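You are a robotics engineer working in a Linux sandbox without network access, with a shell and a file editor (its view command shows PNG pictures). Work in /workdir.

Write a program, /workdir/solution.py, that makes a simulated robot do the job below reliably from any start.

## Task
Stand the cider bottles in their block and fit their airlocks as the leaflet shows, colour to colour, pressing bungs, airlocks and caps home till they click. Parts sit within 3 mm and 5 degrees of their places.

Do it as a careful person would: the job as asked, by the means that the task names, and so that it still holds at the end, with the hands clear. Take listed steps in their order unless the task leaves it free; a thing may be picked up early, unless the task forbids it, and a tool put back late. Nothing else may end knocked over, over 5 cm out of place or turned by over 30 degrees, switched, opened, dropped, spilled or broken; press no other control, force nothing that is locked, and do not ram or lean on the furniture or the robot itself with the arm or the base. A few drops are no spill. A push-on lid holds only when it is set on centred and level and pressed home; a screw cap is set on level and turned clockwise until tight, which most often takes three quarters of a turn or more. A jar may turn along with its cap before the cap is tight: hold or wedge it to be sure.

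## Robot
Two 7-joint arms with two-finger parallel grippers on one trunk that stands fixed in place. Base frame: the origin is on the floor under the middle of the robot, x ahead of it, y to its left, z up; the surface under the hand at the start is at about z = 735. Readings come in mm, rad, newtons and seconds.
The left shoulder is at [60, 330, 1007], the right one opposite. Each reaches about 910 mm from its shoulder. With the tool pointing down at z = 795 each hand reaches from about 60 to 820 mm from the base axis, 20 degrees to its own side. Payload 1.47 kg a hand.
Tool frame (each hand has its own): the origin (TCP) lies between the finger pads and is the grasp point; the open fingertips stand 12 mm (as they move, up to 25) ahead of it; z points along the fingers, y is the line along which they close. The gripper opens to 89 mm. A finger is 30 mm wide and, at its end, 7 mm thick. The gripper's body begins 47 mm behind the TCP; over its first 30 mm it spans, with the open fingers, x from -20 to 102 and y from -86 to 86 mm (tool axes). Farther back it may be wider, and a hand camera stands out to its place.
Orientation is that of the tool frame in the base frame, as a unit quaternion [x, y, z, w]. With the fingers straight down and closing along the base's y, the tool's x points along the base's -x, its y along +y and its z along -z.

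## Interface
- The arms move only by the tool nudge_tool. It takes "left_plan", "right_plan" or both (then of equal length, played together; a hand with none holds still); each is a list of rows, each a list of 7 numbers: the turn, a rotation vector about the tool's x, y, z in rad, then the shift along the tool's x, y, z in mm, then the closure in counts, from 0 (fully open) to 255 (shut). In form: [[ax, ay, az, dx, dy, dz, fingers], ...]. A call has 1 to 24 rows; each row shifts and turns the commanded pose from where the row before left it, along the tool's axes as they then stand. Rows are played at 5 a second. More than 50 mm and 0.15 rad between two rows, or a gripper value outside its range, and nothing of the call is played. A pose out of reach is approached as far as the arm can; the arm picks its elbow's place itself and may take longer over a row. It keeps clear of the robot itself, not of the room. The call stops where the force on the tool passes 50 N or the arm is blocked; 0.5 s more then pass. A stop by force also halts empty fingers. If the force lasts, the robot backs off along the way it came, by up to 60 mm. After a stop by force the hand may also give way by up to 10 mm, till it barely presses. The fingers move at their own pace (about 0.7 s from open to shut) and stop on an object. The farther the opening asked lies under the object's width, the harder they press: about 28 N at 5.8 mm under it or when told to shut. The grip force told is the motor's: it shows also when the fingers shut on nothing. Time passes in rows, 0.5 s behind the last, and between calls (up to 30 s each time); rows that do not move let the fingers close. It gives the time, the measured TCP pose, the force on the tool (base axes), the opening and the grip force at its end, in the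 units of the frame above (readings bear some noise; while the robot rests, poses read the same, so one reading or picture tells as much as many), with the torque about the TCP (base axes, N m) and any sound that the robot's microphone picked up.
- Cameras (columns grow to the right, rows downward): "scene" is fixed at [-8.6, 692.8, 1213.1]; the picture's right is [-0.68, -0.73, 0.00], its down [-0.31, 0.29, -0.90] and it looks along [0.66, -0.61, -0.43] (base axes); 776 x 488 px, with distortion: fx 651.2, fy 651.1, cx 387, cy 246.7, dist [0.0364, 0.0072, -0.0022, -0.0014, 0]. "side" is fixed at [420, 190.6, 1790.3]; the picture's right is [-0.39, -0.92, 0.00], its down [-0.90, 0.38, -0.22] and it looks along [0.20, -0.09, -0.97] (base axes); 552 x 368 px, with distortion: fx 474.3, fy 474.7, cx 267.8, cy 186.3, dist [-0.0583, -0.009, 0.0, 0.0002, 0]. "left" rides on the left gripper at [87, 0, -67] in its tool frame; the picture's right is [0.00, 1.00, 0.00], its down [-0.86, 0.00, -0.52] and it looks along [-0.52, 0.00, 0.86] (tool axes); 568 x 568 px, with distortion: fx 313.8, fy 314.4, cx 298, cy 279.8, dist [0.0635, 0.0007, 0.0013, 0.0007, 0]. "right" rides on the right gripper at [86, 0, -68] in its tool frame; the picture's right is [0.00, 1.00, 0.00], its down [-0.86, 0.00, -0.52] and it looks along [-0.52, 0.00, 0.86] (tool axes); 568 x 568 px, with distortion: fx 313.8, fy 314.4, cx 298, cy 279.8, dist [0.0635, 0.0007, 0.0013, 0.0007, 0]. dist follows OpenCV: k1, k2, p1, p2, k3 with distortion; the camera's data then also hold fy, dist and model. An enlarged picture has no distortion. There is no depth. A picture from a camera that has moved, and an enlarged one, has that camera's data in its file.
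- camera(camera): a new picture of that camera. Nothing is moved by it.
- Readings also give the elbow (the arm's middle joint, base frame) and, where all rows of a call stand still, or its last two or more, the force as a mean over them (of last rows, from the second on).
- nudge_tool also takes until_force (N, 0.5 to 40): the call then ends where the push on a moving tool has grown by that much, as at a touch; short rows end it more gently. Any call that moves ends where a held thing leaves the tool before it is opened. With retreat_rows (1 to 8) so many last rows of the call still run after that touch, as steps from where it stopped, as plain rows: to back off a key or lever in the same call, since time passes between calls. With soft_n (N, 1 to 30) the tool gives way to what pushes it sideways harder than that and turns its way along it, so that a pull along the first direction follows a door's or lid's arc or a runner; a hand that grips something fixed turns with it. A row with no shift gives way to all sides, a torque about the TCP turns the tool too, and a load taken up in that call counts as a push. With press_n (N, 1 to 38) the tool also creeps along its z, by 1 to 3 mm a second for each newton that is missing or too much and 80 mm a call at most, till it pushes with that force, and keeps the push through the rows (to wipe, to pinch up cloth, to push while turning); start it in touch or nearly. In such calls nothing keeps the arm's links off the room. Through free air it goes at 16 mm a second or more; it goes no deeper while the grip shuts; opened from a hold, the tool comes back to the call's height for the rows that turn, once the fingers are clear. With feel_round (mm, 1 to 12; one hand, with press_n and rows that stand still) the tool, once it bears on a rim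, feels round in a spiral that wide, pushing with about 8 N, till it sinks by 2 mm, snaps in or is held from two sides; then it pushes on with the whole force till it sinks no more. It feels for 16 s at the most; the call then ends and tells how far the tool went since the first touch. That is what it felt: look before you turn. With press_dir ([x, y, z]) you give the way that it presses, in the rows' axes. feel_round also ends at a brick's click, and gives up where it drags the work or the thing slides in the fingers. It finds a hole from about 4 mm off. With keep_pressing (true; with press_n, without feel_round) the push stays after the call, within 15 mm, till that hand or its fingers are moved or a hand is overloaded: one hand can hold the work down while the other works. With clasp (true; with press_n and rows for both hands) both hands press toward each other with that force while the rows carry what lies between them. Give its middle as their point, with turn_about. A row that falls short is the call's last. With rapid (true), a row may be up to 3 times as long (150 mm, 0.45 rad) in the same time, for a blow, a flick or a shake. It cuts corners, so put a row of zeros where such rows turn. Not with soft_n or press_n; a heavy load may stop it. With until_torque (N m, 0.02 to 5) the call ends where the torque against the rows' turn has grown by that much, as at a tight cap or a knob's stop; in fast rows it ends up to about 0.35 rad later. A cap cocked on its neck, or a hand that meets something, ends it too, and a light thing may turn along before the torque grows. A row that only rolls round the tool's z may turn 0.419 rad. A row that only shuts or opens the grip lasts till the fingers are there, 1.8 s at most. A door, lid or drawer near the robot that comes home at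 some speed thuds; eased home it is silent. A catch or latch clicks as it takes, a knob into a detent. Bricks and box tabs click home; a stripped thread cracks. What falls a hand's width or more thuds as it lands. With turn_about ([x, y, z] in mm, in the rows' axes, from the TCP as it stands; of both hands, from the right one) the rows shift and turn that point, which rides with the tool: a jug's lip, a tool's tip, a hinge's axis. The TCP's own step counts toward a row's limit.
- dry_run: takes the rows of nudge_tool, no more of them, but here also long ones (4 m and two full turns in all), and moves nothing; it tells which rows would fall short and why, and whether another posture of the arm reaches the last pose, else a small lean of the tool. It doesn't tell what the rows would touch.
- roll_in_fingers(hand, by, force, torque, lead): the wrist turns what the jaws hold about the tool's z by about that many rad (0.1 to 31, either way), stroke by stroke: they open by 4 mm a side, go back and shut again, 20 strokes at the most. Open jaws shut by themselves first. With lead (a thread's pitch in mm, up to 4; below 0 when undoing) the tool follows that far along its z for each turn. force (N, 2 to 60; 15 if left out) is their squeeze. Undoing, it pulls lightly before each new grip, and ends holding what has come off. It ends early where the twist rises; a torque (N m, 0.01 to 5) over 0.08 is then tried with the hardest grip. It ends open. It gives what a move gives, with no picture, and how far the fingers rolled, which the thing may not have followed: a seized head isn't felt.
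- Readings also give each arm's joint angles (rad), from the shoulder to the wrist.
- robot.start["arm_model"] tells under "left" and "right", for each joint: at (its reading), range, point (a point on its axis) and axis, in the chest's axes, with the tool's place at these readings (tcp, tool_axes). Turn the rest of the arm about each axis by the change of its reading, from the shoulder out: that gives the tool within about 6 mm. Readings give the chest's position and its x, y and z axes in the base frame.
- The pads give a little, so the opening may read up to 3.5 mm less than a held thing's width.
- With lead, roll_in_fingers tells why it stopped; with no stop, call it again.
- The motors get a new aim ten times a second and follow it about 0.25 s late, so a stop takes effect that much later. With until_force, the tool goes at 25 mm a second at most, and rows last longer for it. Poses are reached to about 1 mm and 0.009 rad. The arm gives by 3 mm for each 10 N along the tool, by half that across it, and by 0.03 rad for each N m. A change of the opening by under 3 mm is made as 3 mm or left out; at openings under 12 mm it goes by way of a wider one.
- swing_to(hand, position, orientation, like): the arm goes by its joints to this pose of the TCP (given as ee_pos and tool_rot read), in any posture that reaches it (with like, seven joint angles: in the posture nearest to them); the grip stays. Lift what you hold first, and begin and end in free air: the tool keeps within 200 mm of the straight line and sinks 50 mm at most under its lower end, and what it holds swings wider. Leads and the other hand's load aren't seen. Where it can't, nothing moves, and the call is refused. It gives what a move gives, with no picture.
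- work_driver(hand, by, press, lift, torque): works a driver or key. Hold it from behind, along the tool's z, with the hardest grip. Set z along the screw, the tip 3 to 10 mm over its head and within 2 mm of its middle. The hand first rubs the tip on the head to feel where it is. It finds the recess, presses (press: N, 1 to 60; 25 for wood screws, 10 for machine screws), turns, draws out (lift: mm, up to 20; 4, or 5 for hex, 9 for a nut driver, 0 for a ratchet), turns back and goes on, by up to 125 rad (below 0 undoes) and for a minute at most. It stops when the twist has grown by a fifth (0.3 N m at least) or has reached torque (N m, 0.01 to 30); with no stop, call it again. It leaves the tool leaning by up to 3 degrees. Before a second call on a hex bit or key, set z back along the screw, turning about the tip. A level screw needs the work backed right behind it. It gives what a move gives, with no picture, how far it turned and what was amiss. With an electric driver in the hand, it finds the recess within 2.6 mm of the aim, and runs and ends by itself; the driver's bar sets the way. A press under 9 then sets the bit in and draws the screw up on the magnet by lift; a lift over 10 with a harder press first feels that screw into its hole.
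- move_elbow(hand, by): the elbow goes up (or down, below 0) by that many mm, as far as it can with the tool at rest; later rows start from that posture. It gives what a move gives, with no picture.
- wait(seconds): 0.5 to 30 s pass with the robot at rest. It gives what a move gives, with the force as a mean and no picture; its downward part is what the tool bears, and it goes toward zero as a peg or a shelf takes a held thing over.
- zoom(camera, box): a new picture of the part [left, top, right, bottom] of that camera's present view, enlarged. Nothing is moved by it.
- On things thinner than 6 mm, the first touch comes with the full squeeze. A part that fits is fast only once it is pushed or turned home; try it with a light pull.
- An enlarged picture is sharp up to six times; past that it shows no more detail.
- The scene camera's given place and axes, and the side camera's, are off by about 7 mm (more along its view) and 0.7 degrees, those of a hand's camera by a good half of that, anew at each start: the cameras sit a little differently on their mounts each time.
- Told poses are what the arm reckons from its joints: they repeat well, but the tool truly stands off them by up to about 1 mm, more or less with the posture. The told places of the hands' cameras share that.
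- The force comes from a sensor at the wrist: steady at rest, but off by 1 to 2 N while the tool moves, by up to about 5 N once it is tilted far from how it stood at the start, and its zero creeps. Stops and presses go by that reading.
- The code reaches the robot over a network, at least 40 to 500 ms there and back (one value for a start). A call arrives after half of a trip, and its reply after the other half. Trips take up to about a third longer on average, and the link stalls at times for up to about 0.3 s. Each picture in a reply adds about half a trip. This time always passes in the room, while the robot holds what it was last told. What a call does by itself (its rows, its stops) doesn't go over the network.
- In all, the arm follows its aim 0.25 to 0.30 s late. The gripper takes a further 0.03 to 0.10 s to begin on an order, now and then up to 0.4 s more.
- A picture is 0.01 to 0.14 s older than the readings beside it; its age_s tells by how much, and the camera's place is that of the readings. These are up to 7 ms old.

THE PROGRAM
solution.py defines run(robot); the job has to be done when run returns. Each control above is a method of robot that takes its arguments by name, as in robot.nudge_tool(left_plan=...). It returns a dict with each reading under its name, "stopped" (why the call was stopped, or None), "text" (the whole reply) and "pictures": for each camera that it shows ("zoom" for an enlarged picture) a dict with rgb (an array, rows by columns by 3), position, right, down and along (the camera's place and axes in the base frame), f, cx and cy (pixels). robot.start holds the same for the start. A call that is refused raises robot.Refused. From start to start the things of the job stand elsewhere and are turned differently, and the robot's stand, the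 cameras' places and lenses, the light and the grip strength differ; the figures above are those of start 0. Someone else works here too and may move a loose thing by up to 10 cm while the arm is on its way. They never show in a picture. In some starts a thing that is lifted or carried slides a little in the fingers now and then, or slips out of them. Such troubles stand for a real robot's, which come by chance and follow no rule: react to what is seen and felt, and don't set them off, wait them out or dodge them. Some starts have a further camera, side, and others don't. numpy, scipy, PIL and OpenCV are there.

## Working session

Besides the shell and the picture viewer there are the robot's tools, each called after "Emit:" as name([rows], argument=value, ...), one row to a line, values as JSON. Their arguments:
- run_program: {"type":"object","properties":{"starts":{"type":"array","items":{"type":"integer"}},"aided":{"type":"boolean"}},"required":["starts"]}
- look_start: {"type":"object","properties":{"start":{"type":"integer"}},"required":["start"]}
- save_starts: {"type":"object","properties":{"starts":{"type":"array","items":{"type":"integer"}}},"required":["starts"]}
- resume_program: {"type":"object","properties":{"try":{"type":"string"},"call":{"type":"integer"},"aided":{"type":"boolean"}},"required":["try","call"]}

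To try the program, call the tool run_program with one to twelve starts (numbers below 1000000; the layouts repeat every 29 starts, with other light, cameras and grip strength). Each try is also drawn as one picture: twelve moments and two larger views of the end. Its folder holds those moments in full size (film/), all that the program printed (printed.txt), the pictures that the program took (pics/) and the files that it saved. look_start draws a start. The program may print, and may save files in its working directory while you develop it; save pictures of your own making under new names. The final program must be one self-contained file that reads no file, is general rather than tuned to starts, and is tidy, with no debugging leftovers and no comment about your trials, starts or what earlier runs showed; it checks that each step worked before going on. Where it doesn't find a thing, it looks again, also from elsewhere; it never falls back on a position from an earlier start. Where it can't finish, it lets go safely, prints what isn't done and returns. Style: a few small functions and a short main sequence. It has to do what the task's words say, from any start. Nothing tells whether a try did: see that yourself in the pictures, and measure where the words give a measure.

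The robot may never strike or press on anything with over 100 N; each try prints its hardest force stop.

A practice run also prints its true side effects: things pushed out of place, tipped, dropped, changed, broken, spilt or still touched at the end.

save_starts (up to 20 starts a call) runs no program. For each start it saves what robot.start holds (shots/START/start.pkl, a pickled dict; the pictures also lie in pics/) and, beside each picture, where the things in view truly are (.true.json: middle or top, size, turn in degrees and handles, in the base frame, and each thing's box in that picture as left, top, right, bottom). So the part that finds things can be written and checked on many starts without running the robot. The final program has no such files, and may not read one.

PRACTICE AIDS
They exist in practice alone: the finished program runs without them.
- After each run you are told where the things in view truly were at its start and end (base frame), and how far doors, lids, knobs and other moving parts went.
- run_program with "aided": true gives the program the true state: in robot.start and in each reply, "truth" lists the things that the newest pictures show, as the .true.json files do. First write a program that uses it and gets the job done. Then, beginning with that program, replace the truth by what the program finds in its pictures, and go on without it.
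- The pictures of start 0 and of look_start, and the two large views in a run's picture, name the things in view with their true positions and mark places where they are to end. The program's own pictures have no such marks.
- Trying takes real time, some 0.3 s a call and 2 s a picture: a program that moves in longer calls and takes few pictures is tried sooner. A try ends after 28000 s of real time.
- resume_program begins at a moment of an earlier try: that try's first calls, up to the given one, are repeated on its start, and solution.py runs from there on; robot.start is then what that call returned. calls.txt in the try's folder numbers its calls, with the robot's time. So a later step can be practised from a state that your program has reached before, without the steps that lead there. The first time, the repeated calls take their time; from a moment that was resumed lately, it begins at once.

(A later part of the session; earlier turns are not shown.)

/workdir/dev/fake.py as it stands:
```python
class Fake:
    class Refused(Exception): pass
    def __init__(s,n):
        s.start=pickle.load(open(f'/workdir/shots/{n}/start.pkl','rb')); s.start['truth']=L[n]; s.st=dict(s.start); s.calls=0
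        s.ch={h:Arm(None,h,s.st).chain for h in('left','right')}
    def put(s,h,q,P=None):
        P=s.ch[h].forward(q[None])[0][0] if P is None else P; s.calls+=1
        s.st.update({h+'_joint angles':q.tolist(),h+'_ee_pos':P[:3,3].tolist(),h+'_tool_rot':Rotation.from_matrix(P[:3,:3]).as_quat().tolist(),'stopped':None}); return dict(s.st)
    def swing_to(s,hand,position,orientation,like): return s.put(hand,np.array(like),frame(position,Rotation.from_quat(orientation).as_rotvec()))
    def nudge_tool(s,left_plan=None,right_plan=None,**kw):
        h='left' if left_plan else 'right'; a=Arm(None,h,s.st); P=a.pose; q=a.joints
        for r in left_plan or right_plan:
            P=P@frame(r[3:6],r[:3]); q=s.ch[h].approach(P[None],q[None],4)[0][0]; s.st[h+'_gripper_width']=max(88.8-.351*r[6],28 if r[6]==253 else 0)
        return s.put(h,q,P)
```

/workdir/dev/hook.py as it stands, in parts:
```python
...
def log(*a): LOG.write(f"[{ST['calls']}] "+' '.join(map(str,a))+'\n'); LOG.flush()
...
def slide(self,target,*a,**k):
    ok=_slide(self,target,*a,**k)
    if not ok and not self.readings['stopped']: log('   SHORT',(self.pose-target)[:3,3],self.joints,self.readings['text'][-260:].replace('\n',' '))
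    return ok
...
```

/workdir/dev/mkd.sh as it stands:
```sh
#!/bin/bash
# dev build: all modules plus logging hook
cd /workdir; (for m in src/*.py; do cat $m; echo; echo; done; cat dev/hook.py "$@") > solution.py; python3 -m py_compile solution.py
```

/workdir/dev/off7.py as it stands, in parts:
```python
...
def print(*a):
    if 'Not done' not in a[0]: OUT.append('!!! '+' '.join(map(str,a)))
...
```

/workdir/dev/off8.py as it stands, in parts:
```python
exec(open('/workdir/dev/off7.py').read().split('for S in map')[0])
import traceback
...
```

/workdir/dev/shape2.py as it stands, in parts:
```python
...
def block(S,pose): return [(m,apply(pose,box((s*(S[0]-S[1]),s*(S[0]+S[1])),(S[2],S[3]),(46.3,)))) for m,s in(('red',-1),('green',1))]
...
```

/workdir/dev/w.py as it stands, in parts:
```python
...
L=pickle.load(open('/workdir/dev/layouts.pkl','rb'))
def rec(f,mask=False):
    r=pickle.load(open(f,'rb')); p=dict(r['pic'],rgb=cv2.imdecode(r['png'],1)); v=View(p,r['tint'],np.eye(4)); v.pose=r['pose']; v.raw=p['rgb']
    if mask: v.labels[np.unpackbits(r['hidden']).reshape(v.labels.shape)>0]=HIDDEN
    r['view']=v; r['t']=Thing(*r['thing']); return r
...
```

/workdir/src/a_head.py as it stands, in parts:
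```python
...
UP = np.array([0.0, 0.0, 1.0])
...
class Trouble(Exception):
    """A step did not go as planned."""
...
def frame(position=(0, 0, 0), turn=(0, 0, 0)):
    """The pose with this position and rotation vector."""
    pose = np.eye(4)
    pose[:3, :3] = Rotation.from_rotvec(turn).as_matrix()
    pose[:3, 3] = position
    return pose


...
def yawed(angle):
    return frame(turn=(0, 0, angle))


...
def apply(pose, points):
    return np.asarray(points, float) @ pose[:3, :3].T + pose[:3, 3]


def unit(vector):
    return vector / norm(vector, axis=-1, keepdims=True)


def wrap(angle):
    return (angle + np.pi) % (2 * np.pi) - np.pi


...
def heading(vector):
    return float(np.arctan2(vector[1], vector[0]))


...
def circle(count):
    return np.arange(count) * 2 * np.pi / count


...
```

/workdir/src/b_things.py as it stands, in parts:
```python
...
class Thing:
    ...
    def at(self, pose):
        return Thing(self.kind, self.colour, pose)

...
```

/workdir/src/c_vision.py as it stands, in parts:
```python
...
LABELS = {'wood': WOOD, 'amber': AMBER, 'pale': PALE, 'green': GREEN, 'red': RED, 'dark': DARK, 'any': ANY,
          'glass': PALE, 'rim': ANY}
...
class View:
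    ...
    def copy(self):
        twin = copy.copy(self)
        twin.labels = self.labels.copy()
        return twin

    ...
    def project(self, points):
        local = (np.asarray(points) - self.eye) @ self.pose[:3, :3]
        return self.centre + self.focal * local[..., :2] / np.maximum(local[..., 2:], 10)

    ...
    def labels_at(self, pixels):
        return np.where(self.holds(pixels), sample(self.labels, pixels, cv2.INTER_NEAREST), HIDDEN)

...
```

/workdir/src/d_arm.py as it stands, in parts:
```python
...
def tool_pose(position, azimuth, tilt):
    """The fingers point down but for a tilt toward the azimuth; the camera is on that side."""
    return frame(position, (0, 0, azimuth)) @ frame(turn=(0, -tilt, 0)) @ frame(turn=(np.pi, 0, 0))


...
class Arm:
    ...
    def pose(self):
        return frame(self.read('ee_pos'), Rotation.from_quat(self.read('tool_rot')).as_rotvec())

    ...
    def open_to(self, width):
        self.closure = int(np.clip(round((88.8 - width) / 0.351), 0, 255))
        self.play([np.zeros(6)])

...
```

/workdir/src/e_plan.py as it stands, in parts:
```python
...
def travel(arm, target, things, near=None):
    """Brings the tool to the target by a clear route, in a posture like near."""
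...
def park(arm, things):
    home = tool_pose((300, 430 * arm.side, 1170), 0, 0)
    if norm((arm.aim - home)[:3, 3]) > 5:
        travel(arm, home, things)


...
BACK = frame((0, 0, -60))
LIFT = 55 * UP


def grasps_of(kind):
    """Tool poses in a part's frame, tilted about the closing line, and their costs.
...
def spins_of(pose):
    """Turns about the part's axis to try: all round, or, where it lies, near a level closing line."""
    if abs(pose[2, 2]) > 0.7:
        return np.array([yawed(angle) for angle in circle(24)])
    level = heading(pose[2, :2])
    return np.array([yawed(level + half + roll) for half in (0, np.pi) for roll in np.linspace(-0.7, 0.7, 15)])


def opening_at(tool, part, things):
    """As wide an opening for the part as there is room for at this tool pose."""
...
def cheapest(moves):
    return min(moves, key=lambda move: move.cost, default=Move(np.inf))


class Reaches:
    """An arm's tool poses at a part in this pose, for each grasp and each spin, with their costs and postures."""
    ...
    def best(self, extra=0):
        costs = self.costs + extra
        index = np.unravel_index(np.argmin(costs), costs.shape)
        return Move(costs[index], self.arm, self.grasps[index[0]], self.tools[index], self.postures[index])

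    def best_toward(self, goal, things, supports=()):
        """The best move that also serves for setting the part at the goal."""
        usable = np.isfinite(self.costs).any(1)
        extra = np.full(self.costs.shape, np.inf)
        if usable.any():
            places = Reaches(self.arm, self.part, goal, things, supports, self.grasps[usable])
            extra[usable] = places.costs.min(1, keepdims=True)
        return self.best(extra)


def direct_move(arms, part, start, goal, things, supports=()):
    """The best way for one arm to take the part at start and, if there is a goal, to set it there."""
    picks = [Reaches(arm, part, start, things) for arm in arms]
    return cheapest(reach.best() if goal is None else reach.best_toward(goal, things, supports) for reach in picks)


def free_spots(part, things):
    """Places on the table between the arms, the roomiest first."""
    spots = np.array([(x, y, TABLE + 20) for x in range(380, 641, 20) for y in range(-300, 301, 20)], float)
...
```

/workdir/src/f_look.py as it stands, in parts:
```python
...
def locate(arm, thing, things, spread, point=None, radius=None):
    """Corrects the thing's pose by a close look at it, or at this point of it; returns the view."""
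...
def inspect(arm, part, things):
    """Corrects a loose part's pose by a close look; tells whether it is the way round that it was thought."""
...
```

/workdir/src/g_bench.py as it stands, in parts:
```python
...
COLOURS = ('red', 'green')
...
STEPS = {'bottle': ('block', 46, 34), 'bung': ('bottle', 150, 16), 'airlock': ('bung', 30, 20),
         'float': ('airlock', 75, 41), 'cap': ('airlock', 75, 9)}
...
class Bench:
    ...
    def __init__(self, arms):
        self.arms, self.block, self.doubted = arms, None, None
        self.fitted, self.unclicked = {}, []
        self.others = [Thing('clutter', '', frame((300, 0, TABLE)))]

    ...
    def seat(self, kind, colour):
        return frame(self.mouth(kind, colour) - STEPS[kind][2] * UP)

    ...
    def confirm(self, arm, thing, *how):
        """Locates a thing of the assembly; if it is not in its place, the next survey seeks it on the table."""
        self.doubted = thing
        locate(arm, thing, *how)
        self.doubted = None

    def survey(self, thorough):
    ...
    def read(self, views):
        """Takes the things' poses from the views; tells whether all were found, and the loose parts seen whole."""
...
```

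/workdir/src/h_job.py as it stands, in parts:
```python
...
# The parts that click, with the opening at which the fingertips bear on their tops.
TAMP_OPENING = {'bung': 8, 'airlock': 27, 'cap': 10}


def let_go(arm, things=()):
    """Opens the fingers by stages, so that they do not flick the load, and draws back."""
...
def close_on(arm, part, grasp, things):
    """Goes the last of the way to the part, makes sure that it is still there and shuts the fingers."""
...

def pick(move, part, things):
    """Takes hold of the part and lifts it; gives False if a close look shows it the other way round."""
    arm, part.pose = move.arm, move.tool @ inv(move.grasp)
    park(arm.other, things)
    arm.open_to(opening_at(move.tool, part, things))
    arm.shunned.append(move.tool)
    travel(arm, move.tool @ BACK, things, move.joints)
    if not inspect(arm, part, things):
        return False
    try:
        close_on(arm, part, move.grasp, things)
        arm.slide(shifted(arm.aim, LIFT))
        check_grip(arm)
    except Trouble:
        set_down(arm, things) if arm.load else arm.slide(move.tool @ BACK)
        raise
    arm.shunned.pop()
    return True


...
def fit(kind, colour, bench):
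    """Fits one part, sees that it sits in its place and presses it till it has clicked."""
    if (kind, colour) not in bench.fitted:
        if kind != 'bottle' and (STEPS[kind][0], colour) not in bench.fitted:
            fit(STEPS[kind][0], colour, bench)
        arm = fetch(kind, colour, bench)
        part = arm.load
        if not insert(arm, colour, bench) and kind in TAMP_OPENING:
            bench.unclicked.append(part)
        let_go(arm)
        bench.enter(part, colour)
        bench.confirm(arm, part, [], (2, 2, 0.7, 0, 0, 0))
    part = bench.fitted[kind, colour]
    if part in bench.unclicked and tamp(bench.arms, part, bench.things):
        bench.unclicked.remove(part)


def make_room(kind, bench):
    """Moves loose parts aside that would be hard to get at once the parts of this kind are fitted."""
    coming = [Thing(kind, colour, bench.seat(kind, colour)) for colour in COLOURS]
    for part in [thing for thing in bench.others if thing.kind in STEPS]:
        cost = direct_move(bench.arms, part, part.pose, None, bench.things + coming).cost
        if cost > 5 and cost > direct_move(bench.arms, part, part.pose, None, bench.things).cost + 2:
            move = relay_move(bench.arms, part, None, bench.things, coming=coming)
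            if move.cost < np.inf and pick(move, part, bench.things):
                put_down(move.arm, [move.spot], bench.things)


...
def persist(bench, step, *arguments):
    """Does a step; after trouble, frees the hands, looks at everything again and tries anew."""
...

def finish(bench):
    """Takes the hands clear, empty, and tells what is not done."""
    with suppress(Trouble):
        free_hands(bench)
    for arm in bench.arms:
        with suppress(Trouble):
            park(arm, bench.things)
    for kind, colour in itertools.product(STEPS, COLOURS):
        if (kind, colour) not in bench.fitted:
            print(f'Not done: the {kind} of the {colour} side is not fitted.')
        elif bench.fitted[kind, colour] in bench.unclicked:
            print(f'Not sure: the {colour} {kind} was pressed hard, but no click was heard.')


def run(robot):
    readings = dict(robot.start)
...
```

```bash
cd /workdir; ls -la pics | head; ls runs/003_start0 runs/003_start0/pics runs/004_start0/pics | head -60; cat shots/0/pics/*scene*.true.json | head -60; ls shots | head -40
```

```text
total 8
drwxr-xr-x 2 agent agent 4096 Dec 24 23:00 .
drwxr-xr-x 9 agent agent 4096 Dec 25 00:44 ..
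runs/003_start0:
calls.txt
film
film.png
pics
printed.txt
solution.py
z0_zoom.png
z1_zoom.png
z2_zoom.png
z3_zoom.png
z4_zoom.png
z5_zoom.png
z6_zoom.png
z7_zoom.png
z8_zoom.png
z9_zoom.png

runs/003_start0/pics:
000_left.json
000_left.png
000_right.json
000_right.png
000_scene.json
000_scene.png
000_side.json
000_side.png
001_zoom.json
001_zoom.png
002_zoom.json
002_zoom.png
003_zoom.json
003_zoom.png
004_zoom.json
004_zoom.png
005_zoom.json
005_zoom.png
006_zoom.json
006_zoom.png
007_zoom.json
007_zoom.png
008_zoom.json
008_zoom.png
009_zoom.json
009_zoom.png
010_zoom.json
010_zoom.png
011_left.json
011_left.png

runs/004_start0/pics:
000_left.json
000_left.png
000_right.json
000_right.png
000_scene.json
000_scene.png
000_side.json
000_side.png
004_zoom.json
{"time_s": 0.0, "things": [{"name": "bottle block", "centre": [672.0, 91.0, 758.0], "size": [230.0, 110.0, 46.0], "yaw": -96.0, "tilt": 0, "foot_top_z": [735.0, 781.0], "box": [282, 224, 443, 313]}, {"name": "apple cider bottle", "centre": [538.0, 117.0, 810.0], "size": [58.0, 58.0, 150.0], "yaw": 38.0, "tilt": 0, "foot_top_z": [735.0, 885.0], "box": [393, 214, 436, 325]}, {"name": "float", "centre": [484.0, 390.0, 752.0], "size": [23.0, 22.0, 35.0], "yaw": -71.0, "tilt": 0, "foot_top_z": [735.0, 770.0], "box": [263, 387, 285, 426]}, {"name": "pear cider bottle", "centre": [812.0, -89.0, 810.0], "size": [58.0, 58.0, 150.0], "yaw": 100.0, "tilt": 0, "foot_top_z": [735.0, 885.0], "box": [371, 145, 403, 229]}, {"name": "float", "centre": [558.0, 3.0, 752.0], "size": [23.0, 22.0, 35.0], "yaw": -53.0, "tilt": 0, "foot_top_z": [735.0, 770.0], "box": [448, 262, 464, 289]}, {"name": "bung", "centre": [686.0, 261.0, 750.0], "size": [29.0, 27.0, 30.0], "yaw": -115.0, "tilt": 0, "foot_top_z": [735.0, 765.0], "box": [259, 288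, 279, 314]}, {"name": "airlock", "centre": [600.0, 303.0, 753.0], "size": [36.0, 36.0, 75.0], "yaw": 157.0, "tilt": 90, "foot_top_z": [735.0, 771.0], "box": [261, 309, 294, 352]}, {"name": "airlock cap", "centre": [792.0, 45.0, 741.0], "size": [43.0, 42.0, 13.0], "yaw": 23.0, "tilt": 0, "foot_top_z": [735.0, 748.0], "box": [326, 235, 350, 245]}, {"name": "bung", "centre": [550.0, -242.0, 750.0], "size": [29.0, 27.0, 30.0], "yaw": -7.0, "tilt": 0, "foot_top_z": [735.0, 765.0], "box": [542, 225, 559, 245]}, {"name": "airlock", "centre": [580.0, -121.0, 753.0], "size": [36.0, 36.0, 75.0], "yaw": 58.0, "tilt": 90, "foot_top_z": [735.0, 771.0], "box": [473, 236, 520, 259]}, {"name": "airlock cap", "centre": [449.0, -62.0, 741.0], "size": [43.0, 42.0, 13.0], "yaw": 128.0, "tilt": 0, "foot_top_z": [735.0, 748.0], "box": [524, 283, 553, 303]}]}0
1
10
11
12
13
14
15
16
17
18
19
2
20
21
22
23
24
25
26
27
28
3
4
5
6
7
8
9
```

```bash
cd /workdir; python3 -c "
from PIL import Image
import glob
fs=sorted(glob.glob('runs/003_start0/z*_zoom.png'))
ims=[Image.open(f) for f in fs]
print([i.size for i in ims])
W=400
m=Image.new('RGB',(W*5,W*2))
for k,i in enumerate(ims):
    i=i.copy(); i.thumbnail((W,W)); m.paste(i,((k%5)*W,(k//5)*W))
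m.save('m.png')
"; head -30 runs/003_start0/calls.txt | cut -c1-200; ls runs/004_start0/pics | head -80
```

```text
[(776, 487), (776, 487), (776, 487), (776, 487), (776, 487), (776, 487), (776, 487), (776, 487), (776, 487), (776, 487)]
1 0.1 s zoom
2 0.3 s zoom
3 0.7 s zoom
4 1.0 s zoom
5 1.3 s zoom
6 1.6 s zoom
7 2.0 s zoom
8 2.4 s zoom
9 2.8 s zoom
10 3.2 s zoom
11 3.6 s camera
12 4.4 s nudge_tool
13 4.5 s dry_run
000_left.json
000_left.png
000_right.json
000_right.png
000_scene.json
000_scene.png
000_side.json
000_side.png
004_zoom.json
004_zoom.png
005_zoom.json
005_zoom.png
009_zoom.json
009_zoom.png
010_zoom.json
010_zoom.png
014_zoom.json
014_zoom.png
015_zoom.json
015_zoom.png
018_zoom.json
018_zoom.png
019_zoom.json
019_zoom.png
023_zoom.json
023_zoom.png
024_zoom.json
024_zoom.png
026_left.json
026_left.png
029_left.json
029_left.png
031_left.json
031_left.png
033_left.json
033_left.png
035_left.json
035_left.png
038_left.json
038_left.png
040_left.json
040_left.png
042_left.json
042_left.png
048_left.json
048_left.png
050_zoom.json
050_zoom.png
055_left.json
055_left.png
056_zoom.json
056_zoom.png
061_left.json
061_left.png
062_zoom.json
062_zoom.png
067_left.json
067_left.png
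068_zoom.json
068_zoom.png
073_left.json
073_left.png
074_zoom.json
074_zoom.png
079_left.json
079_left.png
080_zoom.json
080_zoom.png
084_left.json
084_left.png
085_zoom.json
085_zoom.png
090_left.json
090_left.png
091_zoom.json
091_zoom.png
```

View /workdir/m.png

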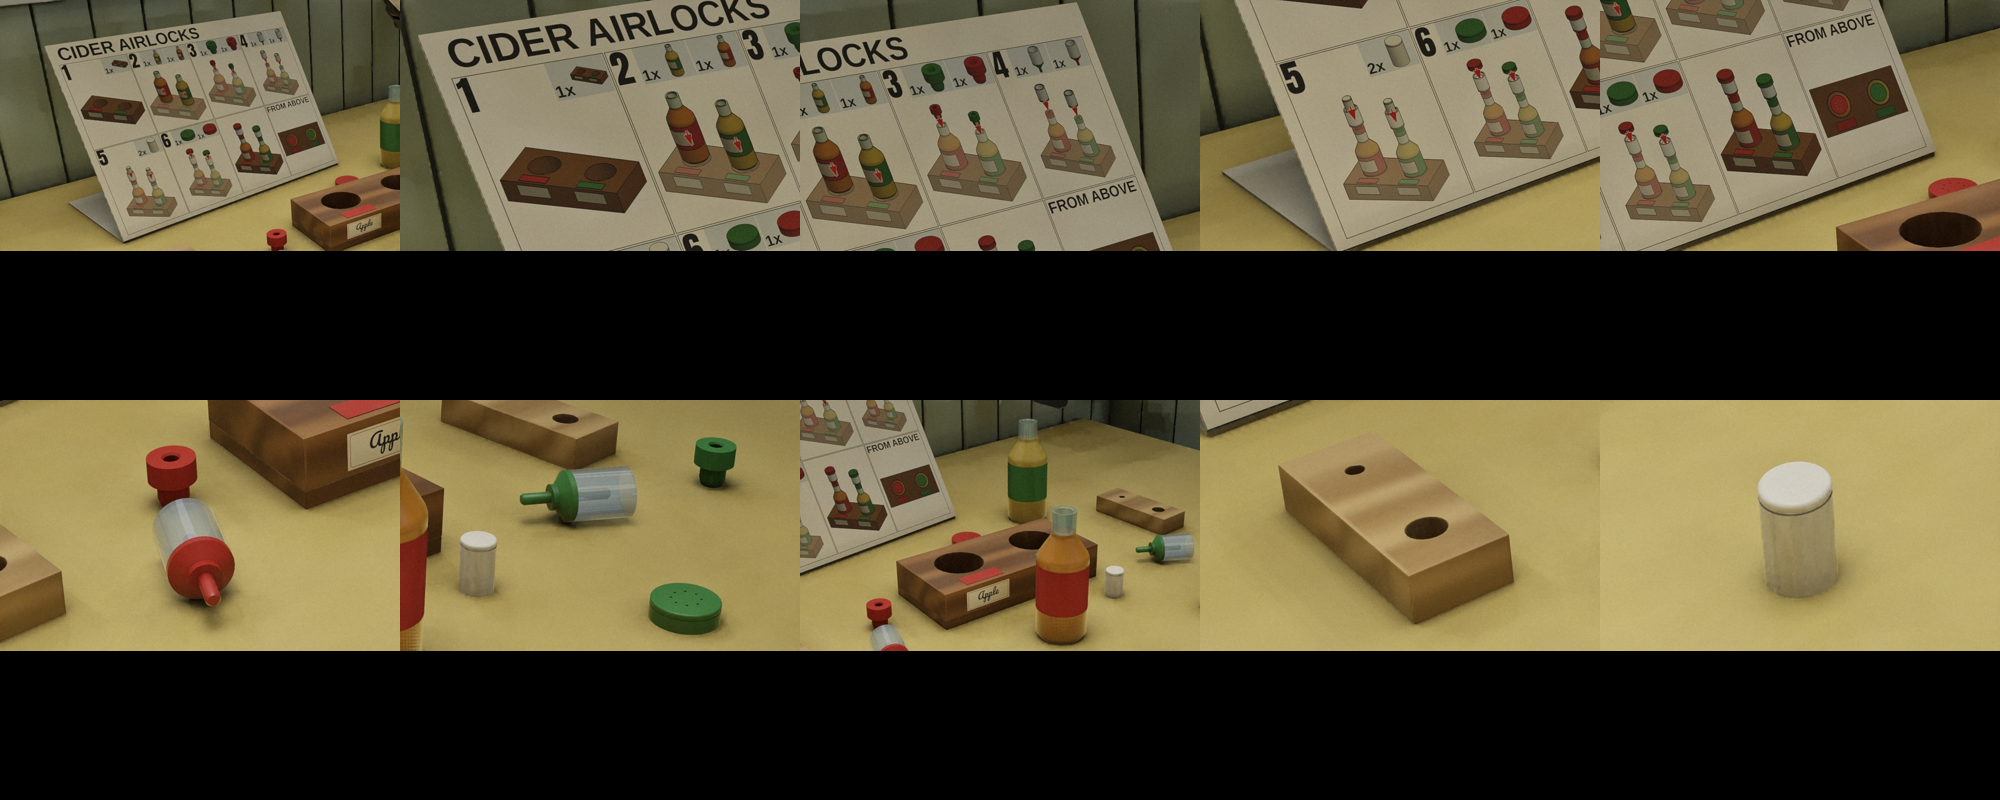

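```bash
cd /workdir; rm -rf dev/src_v1; cp -r src dev/src_v1; cat >> src/f_look.py <<'E'


# Half of the angle that a bottle's label spans, and the heights of the label and of the sleeve above it.
LABEL_ANGLE, LABEL_HEIGHTS, SLEEVE_HEIGHTS = 0.84, np.arange(47, 77), np.arange(81, 87)


def label_heading(bottle, view):
    """The way that a standing bottle's label faces; away from the camera if none of it shows."""
    angles = circle(720)
    outward = np.column_stack([np.cos(angles), np.sin(angles), np.zeros_like(angles)])
    ring = bottle.pose[:3, 3] + 29.3 * outward
    on_label, on_sleeve = (np.mean(view.labels_at(view.project(ring + heights[:, None, None] * UP))
                                   == LABELS[bottle.colour], 0) for heights in (LABEL_HEIGHTS, SLEEVE_HEIGHTS))
    shown = (on_sleeve > 0.5) & (np.sum(unit((view.eye - ring) * (1, 1, 0)) * outward, 1) > 0.3)
    if shown.mean() < 0.25:
        raise Trouble(f'the sleeve of the {bottle} cannot be made out')
    merits = (np.abs(wrap(angles[:, None] - angles)) < LABEL_ANGLE) @ (shown * (1 - 2 * on_label))
    return heading(np.exp(merits - merits.max()) @ outward)
E
cat > dev/lb2.py <<'E'
exec(open('/workdir/dev/w.py').read())
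rows=[]
for f in sorted(glob.glob('/workdir/runs/02[14]_start*/*_loc_bottle.pkl')):
    r=rec(f,True); col=r['t'].colour; name={'red':'apple','green':'pear'}[col]
    t=[t for t in r['truth'] if name in t['name']]
    if not t or t[0]['tilt']>1: continue
    v=r['view']; b=r['t'].at(r['result']); d=v.eye-apply(b.pose,60*UP); el=np.degrees(np.arctan2(d[2],norm(d[:2])))
    true=np.radians(t[0]['yaw']-90); rel=np.degrees(wrap(true-heading(d)))
    try: e=np.degrees(wrap(label_heading(b,v)-true))
    except Trouble: continue
    rows.append((el,rel,e,col=='red'))
R=np.array(rows); R=R[np.argsort(np.abs(R[:,1]))]
print(len(R))
for r in R[R[:,0]<62]: print(r.round(1),end=' ')
print()
for k,l in L.items() if isinstance(L,dict) else enumerate(L):
    print(k,str(l)[:200]); break
E
OMP_NUM_THREADS=1 python3 dev/lb2.py; cat dev/off7.py
```

```text
104
[60.7  5.9 -0.8  1. ] [61.3 -6.5  1.3  0. ] [ 48.7 -17.1   0.5   1. ] [32.4 18.9 -0.7  1. ] [ 48.  -18.9   0.7   1. ] [35.8 19.4 -0.3  1. ] [ 44.  -19.9   0.7   1. ] [35.1 20.1 -1.3  1. ] [24.7 20.6 -0.7  0. ] [21.3 21.3 -0.5  0. ] [46.8 26.5 -1.   1. ] [47.  26.7 -1.2  1. ] [42.3 26.7 -0.7  1. ] [46.6 27.  -1.   1. ] [46.7 27.  -0.9  1. ] [41.8 27.1 -0.7  1. ] [ 36.6 -42.    0.5   0. ] [ 33.6 -42.8   0.6   0. ] [ 39.  -43.8   0.4   0. ] [58.4 48.2  0.5  0. ] [52.7 48.8  0.8  0. ] [47.4 49.7  0.1  0. ] [47.8 50.6  0.   0. ] [42.8 50.9  0.5  0. ] [60.5 51.7 -0.7  1. ] [60.9 62.8  0.2  0. ] [ 59.9 -65.7  -0.6   0. ] [ 46.4 -80.1  -1.    0. ] [ 61.3 -81.6  -0.7   1. ] [ 42.  -82.2  -1.    0. ] [ 47.2 -82.4  -0.4   0. ] [ 36.  -83.   -0.5   1. ] [ 31.4 -83.1  -0.8   1. ] [ 35.2 -83.8  -0.9   1. ] [41.5 99.7  1.8  0. ] [ 46.6 100.    1.6   0. ] [ 45.9 100.3   1.7   0. ] [ 46.5 115.5  64.5   1. ] [ 40.9 118.4  61.8   1. ] [ 46.3 119.2  60.8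   1. ] [ 62.  119.3  60.8   0. ] [  37.1 -125.6  -54.5    0. ] [  32.3 -126.7  -53.2    0. ] [  35.9 -127.   -53.     0. ] [  61.1 -133.9  -46.     0. ] [ 48.2 135.7  44.2   0. ] [ 61.  137.8  42.3   1. ] [ 61.8 142.4  37.5   0. ] [ 42.6 145.5  34.5   0. ] [  61.3 -145.5  -34.5    0. ] [ 47.5 145.7  34.3   0. ] [ 47.8 154.3  25.5   0. ] [ 47.6 154.5  25.5   0. ] [ 43.  154.8  25.3   0. ] [  34.6 -160.4  -19.5    0. ] [  30.3 -160.8  -19.2    0. ] [  36.  -162.5  -17.5    0. ] [  61.1 -172.5   -7.5    0. ] [ 60.  176.8   3.3   1. ] 
0 [{'name': 'bottle block', 'centre': [672.0, 91.0, 758.0], 'size': [230.0, 110.0, 46.0], 'yaw': -96.0, 'tilt': 0, 'foot_top_z': [735.0, 781.0]}, {'name': 'apple cider bottle', 'centre': [538.0, 117.0, 
exec(open('/workdir/dev/w.py').read())
exec(open('/workdir/dev/fake.py').read())
import builtins
MODE=sys.argv[1]
def locate(arm,thing,things,spread,point=None,radius=None):
    if point is not None:
        eye=apply(arm.pose,arm.camera.mount[:3,3]); rim=point+lathe((2,PINCH[arm.load.kind].width/2+4)); ln=sight_lines(eye,rim)
        seen=np.all([t.distance(ln).min(1)>0 for t in (arm.load.at(arm.load_pose),*[t for t in things if t is not arm.load])],0).mean()
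        OUT.append(f'v{seen:.1f}/{np.degrees(angle_between(eye-point,UP)):.0f}/{norm(eye-point):.0f}' if seen<.95 or angle_between(eye-point,UP)>.8 else '')
def check_grip(arm): arm.load.pose=arm.load_pose
def is_turned_over(part,view): return False
def press(arm,kind): return True
def is_stuck(*a): return False
def survey(self,thorough):
    if self.block: return
    T=things_of_truth(L[S]); self.block=[t for t in T if t.kind=='block'][0]; self.others=[t for t in T if t is not self.block]
    LF=pickle.load(open('/workdir/dev/leaflets.pkl','rb')); far=max(t.middle[0] for t in T)
    self.others.append(Thing('leaflet','',LF.get(S,frame((max(far+60,800),self.block.middle[1],TABLE),(0,0,-np.pi/2)))))
    rng=np.random.default_rng(S)
    for a in self.arms[::-1]: park(a,[Thing('clutter','',frame((300,0,TABLE)))])
    for t in self.others:
        if t.kind in STEPS and MODE!='n':
            tilt={'l':{'float':90,'bung':68,'bottle':90,'cap':90},'i':{'float':180,'bung':180,'cap':180,'airlock':180}}[MODE].get(t.kind)
            if tilt is None: continue
            for _ in range(30):
                P=lowered(t,frame(t.middle,(0,0,rng.uniform(0,7)))@frame(turn=(0,np.radians(tilt),0))@frame(-t.height/2*UP),TABLE)
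                if min(o.distance(apply(P,t.points)).min() for o in T if o is not t)>1: t.pose=P; break
Bench.survey=survey
_pick=pick
def pick(move,part,things):
    G=move.grasp
    OUT.append(f"|{part.kind[:2]} {move.arm.name[0]}{move.cost:.1f} {np.degrees(np.arctan2(G[2,0],-G[2,2])):.0f}{'R' if move.spot is not None else ''}")
    return _pick(move,part,things)
def print(*a):
    if 'Not done' not in a[0]: OUT.append('!!! '+' '.join(map(str,a)))
TRIES=2
for S in map(int,sys.argv[2:]):
    OUT=[]; t0=time.time(); F=Fake(S); run(F)
    builtins.print(S,' '.join(o for o in OUT if o)[:700],F.calls,f'{time.time()-t0:.0f}s',flush=True)
```

```bash
cd /workdir; python3 - <<'P'
import re
def sub(f,a,b):
    s=open(f).read(); assert s.count(a)==1,(f,a,s.count(a)); open(f,'w').write(s.replace(a,b))
sub('src/e_plan.py','''        return self.best(extra)


def direct_move(''','''        return self.best(extra)

    def best_for_turn(self, spins):
        """The best move from which the arm can turn the part on through so many spins."""
        costs, postures = (np.array([np.roll(values, -np.sign(spins) * stage, 1) for stage in range(abs(spins) + 1)])
                           for values in (self.costs, self.postures))
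        smooth = norm(np.diff(postures, axis=0), axis=-1).max(0) < 0.8
        return self.best(np.where(smooth, costs[1:].max(0), np.inf))


def direct_move(''')
open('src/e_plan.py','a').write('''

def plan_turn(arms, part, angle, things):
    """The best move for turning a standing part where it is, and the stages of the angle that it allows."""
    reaches, way = [Reaches(arm, part, part.pose, things) for arm in arms], 1 if angle > 0 else -1
    stages = np.append(np.arange(way * SPIN, angle, way * SPIN), angle)
    moves = [cheapest(reach.best_for_turn(way * (index + 1)) for reach in reaches) for index in range(len(stages))]
    last = np.argmin([move.cost - 0.5 * index for index, move in enumerate(moves)])
    if moves[last].cost == np.inf:
        raise Trouble(f'no hand can turn the {part}')
    return moves[last], stages[:last + 1]
''')
sub('src/e_plan.py','''LIFT = 55 * UP
''','''LIFT = 55 * UP
SPINS = circle(24)
SPIN = SPINS[1]
''')
sub('src/e_plan.py','for angle in circle(24)])\n    level','for angle in SPINS])\n    level')
sub('src/g_bench.py','''        self.fitted, self.unclicked = {}, []''','''        self.fitted, self.unclicked, self.faced = {}, [], []''')
sub('src/g_bench.py','''        locate(arm, thing, *how)
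        self.doubted = None
''','''        view = locate(arm, thing, *how)
        self.doubted = None
        return view
''')
sub('src/h_job.py','''def pick(move, part, things):
    """Takes hold of the part and lifts it; gives False if a close look shows it the other way round."""
    arm, part.pose = move.arm, move.tool @ inv(move.grasp)
    park(arm.other, things)
    arm.open_to(opening_at(move.tool, part, things))
    arm.shunned.append(move.tool)
    travel(arm, move.tool @ BACK, things, move.joints)
    if not inspect(arm, part, things):
        return False
''','''def come_to(move, part, things):
    """Brings the open hand before the part; gives False if a close look shows it the other way round."""
    arm, part.pose = move.arm, move.tool @ inv(move.grasp)
    park(arm.other, things)
    arm.open_to(opening_at(move.tool, part, things))
    arm.shunned.append(move.tool)
    travel(arm, move.tool @ BACK, things, move.joints)
    return inspect(arm, part, things)


def pick(move, part, things):
    """Takes hold of the part and lifts it; tells whether it did."""
    arm = move.arm
    if not come_to(move, part, things):
        return False
''')
sub('src/h_job.py','''def make_room(kind, bench):''','''def label_error(bottle, bench):
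    """Looks from the block's front at a bottle in it; gives the turn that would bring its label there."""
    front, things = heading(-bench.block.pose[:3, 1]), bench.things
    facing = frame(bottle.pose[:3, 3], front * UP)
    move = cheapest(Reaches(arm, bottle, facing, things, grasps=LABEL_LOOKOUTS).best(8 * wrap(SPINS) ** 2)
                    for arm in bench.arms)
    if move.cost == np.inf:
        raise Trouble(f'no camera can get a view of the label of the {bottle}')
    park(move.arm.other, things)
    travel(move.arm, move.tool, things, move.joints)
    return wrap(front - label_heading(bottle, bench.confirm(move.arm, bottle, things, IN_PLACE)))


def twist(arms, bottle, angle, things):
    """Turns a bottle where it stands by its neck, by as much of the angle as one grip allows."""
    move, stages = plan_turn(arms, bottle, angle, things)
    arm = move.arm
    come_to(move, bottle, things)
    try:
        close_on(arm, bottle, move.grasp, things)
        neck, start = frame(apply(arm.load_pose, bottle.height * UP)), arm.aim
        if all(arm.slide(neck @ yawed(stage) @ inv(neck) @ start) for stage in stages):
            arm.shunned.pop()
    finally:
        let_go(arm, things) if arm.load else arm.slide(move.tool @ BACK)


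def face_front(colour, bench):
    """Turns a bottle in its hole till its label is seen to face the block's front."""
    fit('bottle', colour, bench)
    bottle = bench.fitted['bottle', colour]
    for _ in range(10):
        error = label_error(bottle, bench)
        if abs(error) < 0.03:
            bench.faced.append(bottle)
            return
        twist(bench.arms, bottle, error, bench.things)


def make_room(kind, bench):''')
s=open('src/h_job.py').read()
s=s.replace('(2, 2, 0.7, 0, 0, 0))','IN_PLACE)')
s=s.replace('''TAMP_OPENING = {'bung': 8, 'airlock': 27, 'cap': 10}
''','''TAMP_OPENING = {'bung': 8, 'airlock': 27, 'cap': 10}
# How far a fitted part may be shifted and turned from where it is thought to be.
IN_PLACE = (2, 2, 0.7, 0, 0, 0)
''')
s=s.replace('''def finish(bench):''','''def fit_both(kind, bench):
    for colour in COLOURS:
        persist(bench, make_room, kind)
        persist(bench, fit, kind, colour)


def finish(bench):''')
s=s.replace('''was pressed hard, but no click was heard.')
''','''was pressed hard, but no click was heard.')
        elif kind == 'bottle' and bench.fitted[kind, colour] not in bench.faced:
            print(f'Not done: the label of the {colour} bottle does not face the front.')
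''')
s=s.replace('''        for kind, colour in itertools.product(STEPS, COLOURS):
            persist(bench, make_room, kind)
            persist(bench, fit, kind, colour)
    finish(bench)''','''        fit_both('bottle', bench)
        for colour in COLOURS:
            with suppress(Trouble):
                persist(bench, face_front, colour)
        for kind in ('bung', 'airlock', 'float', 'cap'):
            fit_both(kind, bench)
    finish(bench)''')
open('src/h_job.py','w').write(s)
sub('src/f_look.py','''np.arange(81, 87)
''','''np.arange(81, 87)
# Tool poses from which the camera sees a label that faces along the bottle's x.
LABEL_LOOKOUTS = np.array([tool_pose((170, 0, 115), np.pi, 0.96), tool_pose((130, 0, 110), np.pi, 0.87),
                           tool_pose((70, 0, 200), 0, -0.45)])
''')
P
cat dev/fake.py; cat > dev/off10.py <<'E'
src=open('/workdir/dev/off7.py').read().split('TRIES=2')[0]
exec(src)
TRIES=2
YAW={}
def label_error_fake(bottle,bench):
    _le(bottle,bench)
    if bottle.colour not in YAW: YAW[bottle.colour]=np.random.default_rng(S+len(YAW)*100).uniform(-np.pi,np.pi)
    a=[a for a in bench.arms if a.aim[2,3]<1100][0]
    e=apply(a.pose,a.camera.mount[:3,3])-bottle.middle
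    OUT.append(f"|L{a.name[0]}{np.degrees(wrap(heading(e)-heading(-bench.block.pose[:3,1]))):.0f}/{norm(e):.0f}")
    return YAW[bottle.colour]
_le=label_error; label_error=label_error_fake
def label_heading(b,v): return 0
_pt=plan_turn
def plan_turn(arms,part,angle,things):
    m,st=_pt(arms,part,angle,things); YAW[part.colour]-=st[-1]; G=m.grasp
    OUT.append(f"T{m.arm.name[0]}{m.cost:.1f} t{np.degrees(np.arctan2(G[2,0],-G[2,2])):.0f} {np.degrees(st[-1]):.0f}/{np.degrees(angle):.0f}")
    return m,st
_fb=fit_both
def fit_both(kind,bench):
    if kind=='bottle': _fb(kind,bench); OUT.clear(); OUT.append(str([bench.seat('bottle',c)[:2,3].round() for c in COLOURS]).replace('array',''))
for S in map(int,sys.argv[2:]):
    OUT=[]; YAW.clear(); t0=time.time(); F=Fake(S); run(F)
    builtins.print(S,' '.join(o for o in OUT if o)[:700],F.calls,f'{time.time()-t0:.0f}s',flush=True)
E
export OMP_NUM_THREADS=1; (timeout 560 python3 dev/off10.py n $(seq 0 2 28) > /tmp/a.txt 2>&1 &  timeout 560 python3 dev/off10.py n $(seq 1 2 27) > /tmp/b.txt 2>&1; wait); sort -n /tmp/a.txt /tmp/b.txt
```

```text
class Fake:
    class Refused(Exception): pass
    def __init__(s,n):
        s.start=pickle.load(open(f'/workdir/shots/{n}/start.pkl','rb')); s.start['truth']=L[n]; s.st=dict(s.start); s.calls=0
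        s.ch={h:Arm(None,h,s.st).chain for h in('left','right')}
    def put(s,h,q,P=None):
        P=s.ch[h].forward(q[None])[0][0] if P is None else P; s.calls+=1
        s.st.update({h+'_joint angles':q.tolist(),h+'_ee_pos':P[:3,3].tolist(),h+'_tool_rot':Rotation.from_matrix(P[:3,:3]).as_quat().tolist(),'stopped':None}); return dict(s.st)
    def swing_to(s,hand,position,orientation,like): return s.put(hand,np.array(like),frame(position,Rotation.from_quat(orientation).as_rotvec()))
    def nudge_tool(s,left_plan=None,right_plan=None,**kw):
        h='left' if left_plan else 'right'; a=Arm(None,h,s.st); P=a.pose; q=a.joints
        for r in left_plan or right_plan:
            P=P@frame(r[3:6],r[:3]); q=s.ch[h].approach(P[None],q[None],4)[0][0]; s.st[h+'_gripper_width']=max(88.8-.351*r[6],28 if r[6]==253 else 0)
        return s.put(h,q,P)
0 [([684., 146.]), ([672.,  35.])] |Lr-0/231 Tr2.2 t30 49/49 |Lr-0/231 |Lr-0/231 Tr0.8 t15 120/121 |Lr-0/231 100 23s
1 [([724., 212.]), ([716., 101.])] |Ll15/232 Tl0.6 t15 4/4 |Ll15/232 |Ll0/232 Tl1.0 t15 150/160 |Ll0/232 Tl0.6 t15 10/10 |Ll0/232 106 27s
2 [([619.,  65.]), ([729.,  88.])] |Lr0/232 Tr0.6 t15 -86/-86 |Lr0/232 |Lr-15/192 Tl0.9 t15 -120/-122 |Lr-15/192 Tl0.6 t15 -2/-2 |Lr-15/192 114 27s
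3 [([ 632., -118.]), ([ 744., -122.])] |Lr0/231 Tr0.5 t0 -149/-149 |Lr0/231 |Lr0/231 Tr0.6 t15 -67/-67 |Lr0/231 93 22s
4 [([523.,  72.]), ([412.,  82.])] |Ll-0/231 Tl0.5 t0 160/160 |Ll-0/231 |Ll-0/231 Tl0.5 t0 122/122 |Ll-0/231 106 20s
5 [([581.,  37.]), ([471.,  58.])] |Ll0/231 Tl0.5 t0 110/110 |Ll0/231 |Ll0/231 Tl0.5 t0 50/50 |Ll0/231 94 21s
6 [([723.,  66.]), ([632., 132.])] |Ll29/192 Tl0.6 t15 14/14 |Ll29/192 |Ll15/231 Tl0.5 t0 174/174 |Ll15/231 103 10s
7 [([753., 147.]), ([641., 145.])] |Ll15/231 Tl0.6 t15 45/45 |Ll15/231 |Ll0/231 Tl0.5 t0 53/53 |Ll0/231 81 11s
8 [([741.,  55.]), ([641.,   4.])] |Ll0/231 Tl0.7 t15 -62/-62 |Ll0/231 |Ll0/231 Tl0.6 t0 128/128 |Ll0/231 99 10s
9 [([ 555., -110.]), ([ 466., -179.])] |Lr-0/231 Tr0.5 t0 133/133 |Lr-0/231 |Lr-0/231 Tr0.5 t0 16/16 |Lr-0/231 93 8s
10 [([562.,  49.]), ([452.,  32.])] |Ll0/231 Tl0.5 t0 164/164 |Ll0/231 |Ll0/231 Tl0.5 t0 155/155 |Ll0/231 111 8s
11 [([539.,  13.]), ([438.,  62.])] |Ll0/232 Tl0.5 t0 -134/-134 |Ll0/232 |Ll0/232 Tl0.5 t0 -125/-125 |Ll0/232 105 9s
12 [([ 467., -121.]), ([ 363., -161.])] |Lr-0/230 Tr0.5 t0 -90/-90 |Lr-0/230 |Lr-0/230 Tr0.6 t0 -138/-138 |Lr-0/230 96 9s
13 [([513.,  99.]), ([525., 210.])] |Ll30/232 Tl0.5 t0 131/131 |Ll30/232 |Ll30/232 Tl0.5 t0 -155/-155 |Ll30/232 96 9s
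14 [([640.,  96.]), ([640., -16.])] |Lr0/231 Tr0.7 t15 105/119 |Lr0/231 Tr0.6 t15 14/14 |Lr0/231 |Lr0/231 Tr0.5 t0 82/82 |Lr0/231 110 9s
15 [([648.,  97.]), ([760.,  99.])] |Lr0/231 Tr0.6 t15 69/69 |Lr0/231 |Lr-0/231 Tl0.9 t15 73/73 |Lr-0/231 106 9s
16 [([555., -56.]), ([666., -42.])] |Lr0/231 Tr0.5 t0 24/24 |Lr0/231 |Lr0/231 Tr0.7 t0 -118/-118 |Lr0/231 83 8s
17 [([713.,  54.]), ([602.,  64.])] |Ll-0/231 Tl1.2 t15 124/124 |Ll-0/231 |Ll-0/231 Tl0.5 t0 135/135 |Ll-0/231 102 9s
18 [([669.,  96.]), ([780., 106.])] |Lr0/231 Tr0.7 t15 -36/-36 |Lr0/231 |Lr-15/192 Tl2.4 t30 105/155 |Lr-15/192 Tl1.4 t15 45/50 |Lr-15/192 Tl0.9 t15 5/5 |Lr-15/192 136 11s
19 [([507.,  30.]), ([460., -71.])] |Lr-0/231 Tr0.4 t0 -29/-29 |Lr-0/231 |Lr-0/231 Tr0.5 t0 164/164 |Lr-0/231 99 8s
20 [([446., -94.]), ([558., -94.])] |Lr-0/231 Tr0.5 t0 -79/-79 |Lr-0/231 |Lr-0/231 Tr0.5 t0 127/127 |Lr-0/231 90 12s
21 [([659., 141.]), ([649.,  30.])] |Lr-0/231 Tr2.4 t30 101/101 |Lr-0/231 |Lr-0/231 Tr0.6 t15 48/48 |Lr-0/231 94 8s
22 [([548.,  61.]), ([588., -43.])] |Lr-0/231 Tr0.5 t0 -48/-48 |Lr-0/231 |Lr-15/231 Tr0.5 t0 117/117 |Lr-15/231 96 15s
23 [([753.,  69.]), ([642.,  77.])] |Ll15/231 Tl1.0 t15 70/70 |Ll15/231 |Ll0/231 Tl0.5 t0 66/66 |Ll0/231 92 13s
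24 [([490., -31.]), ([ 439., -131.])] |Lr0/231 Tr0.5 t0 -61/-61 |Lr0/231 |Lr0/231 Tr0.5 t0 103/103 |Lr0/231 104 12s
25 [([ 737., -141.]), ([ 625., -143.])] |Ll0/192 Tr1.1 t15 -122/-122 |Ll0/192 |Ll-0/231 Tr1.7 t-30 105/127 |Ll-0/231 Tl0.6 t15 22/22 |Ll-0/231 119 17s
26 [([578., -95.]), ([597.,  15.])] |Lr-45/231 Tr0.4 t0 -3/-3 |Lr-45/231 |Lr-45/231 Tr0.5 t0 -178/-178 |Lr-45/231 117 13s
27 [([597., 131.]), ([491., 170.])] |Ll-0/192 Tl0.5 t0 71/71 |Ll0/231 |Ll0/231 Tl0.5 t0 -158/-158 |Ll0/231 92 12s
28 [([662.,  28.]), ([699., -78.])] |Lr-15/231 Tr0.9 t15 127/127 |Lr-15/231 |Lr-15/231 Tr0.6 t15 57/57 |Lr-15/231 93 13s
```

```bash
cd /workdir; cat >> dev/hook.py <<'E'
def true_err(colour):
    T={t['name']:t for t in ST['truth']}; b=T.get({'red':'apple','green':'pear'}[colour]+' cider bottle'); k=T.get('bottle block')
    return (k['yaw']-b['yaw']+180)%360-180 if b and k else None
_label_error=label_error
def label_error(bottle,bench):
    e=_label_error(bottle,bench); log('== label',bottle,f'{np.degrees(e):.1f} true',true_err(bottle.colour)); ST.setdefault('lab',[]).append(f'{bottle.colour[0]}{np.degrees(e):.1f}/{true_err(bottle.colour)}'); return e
_plan_turn=plan_turn
def plan_turn(*a):
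    m,st=_plan_turn(*a); G=m.grasp; log('== twist',m.arm.name,f'cost {m.cost:.1f} phi {np.degrees(np.arctan2(-G[2,0],-G[2,2])):.0f} by {np.degrees(st[-1]):.1f}'); return m,st
E
cat > dev/xl.py <<'E'
_fb=fit_both
def fit_both(kind,bench):
    if kind=='bottle': _fb(kind,bench)
_fin=finish
def finish(bench):
    for arm in bench.arms: park(arm,bench.things)
    builtins.print(' '.join(ST.get('lab',[])))
E
dev/mkd.sh dev/xl.py
```

```text
(no output)
```

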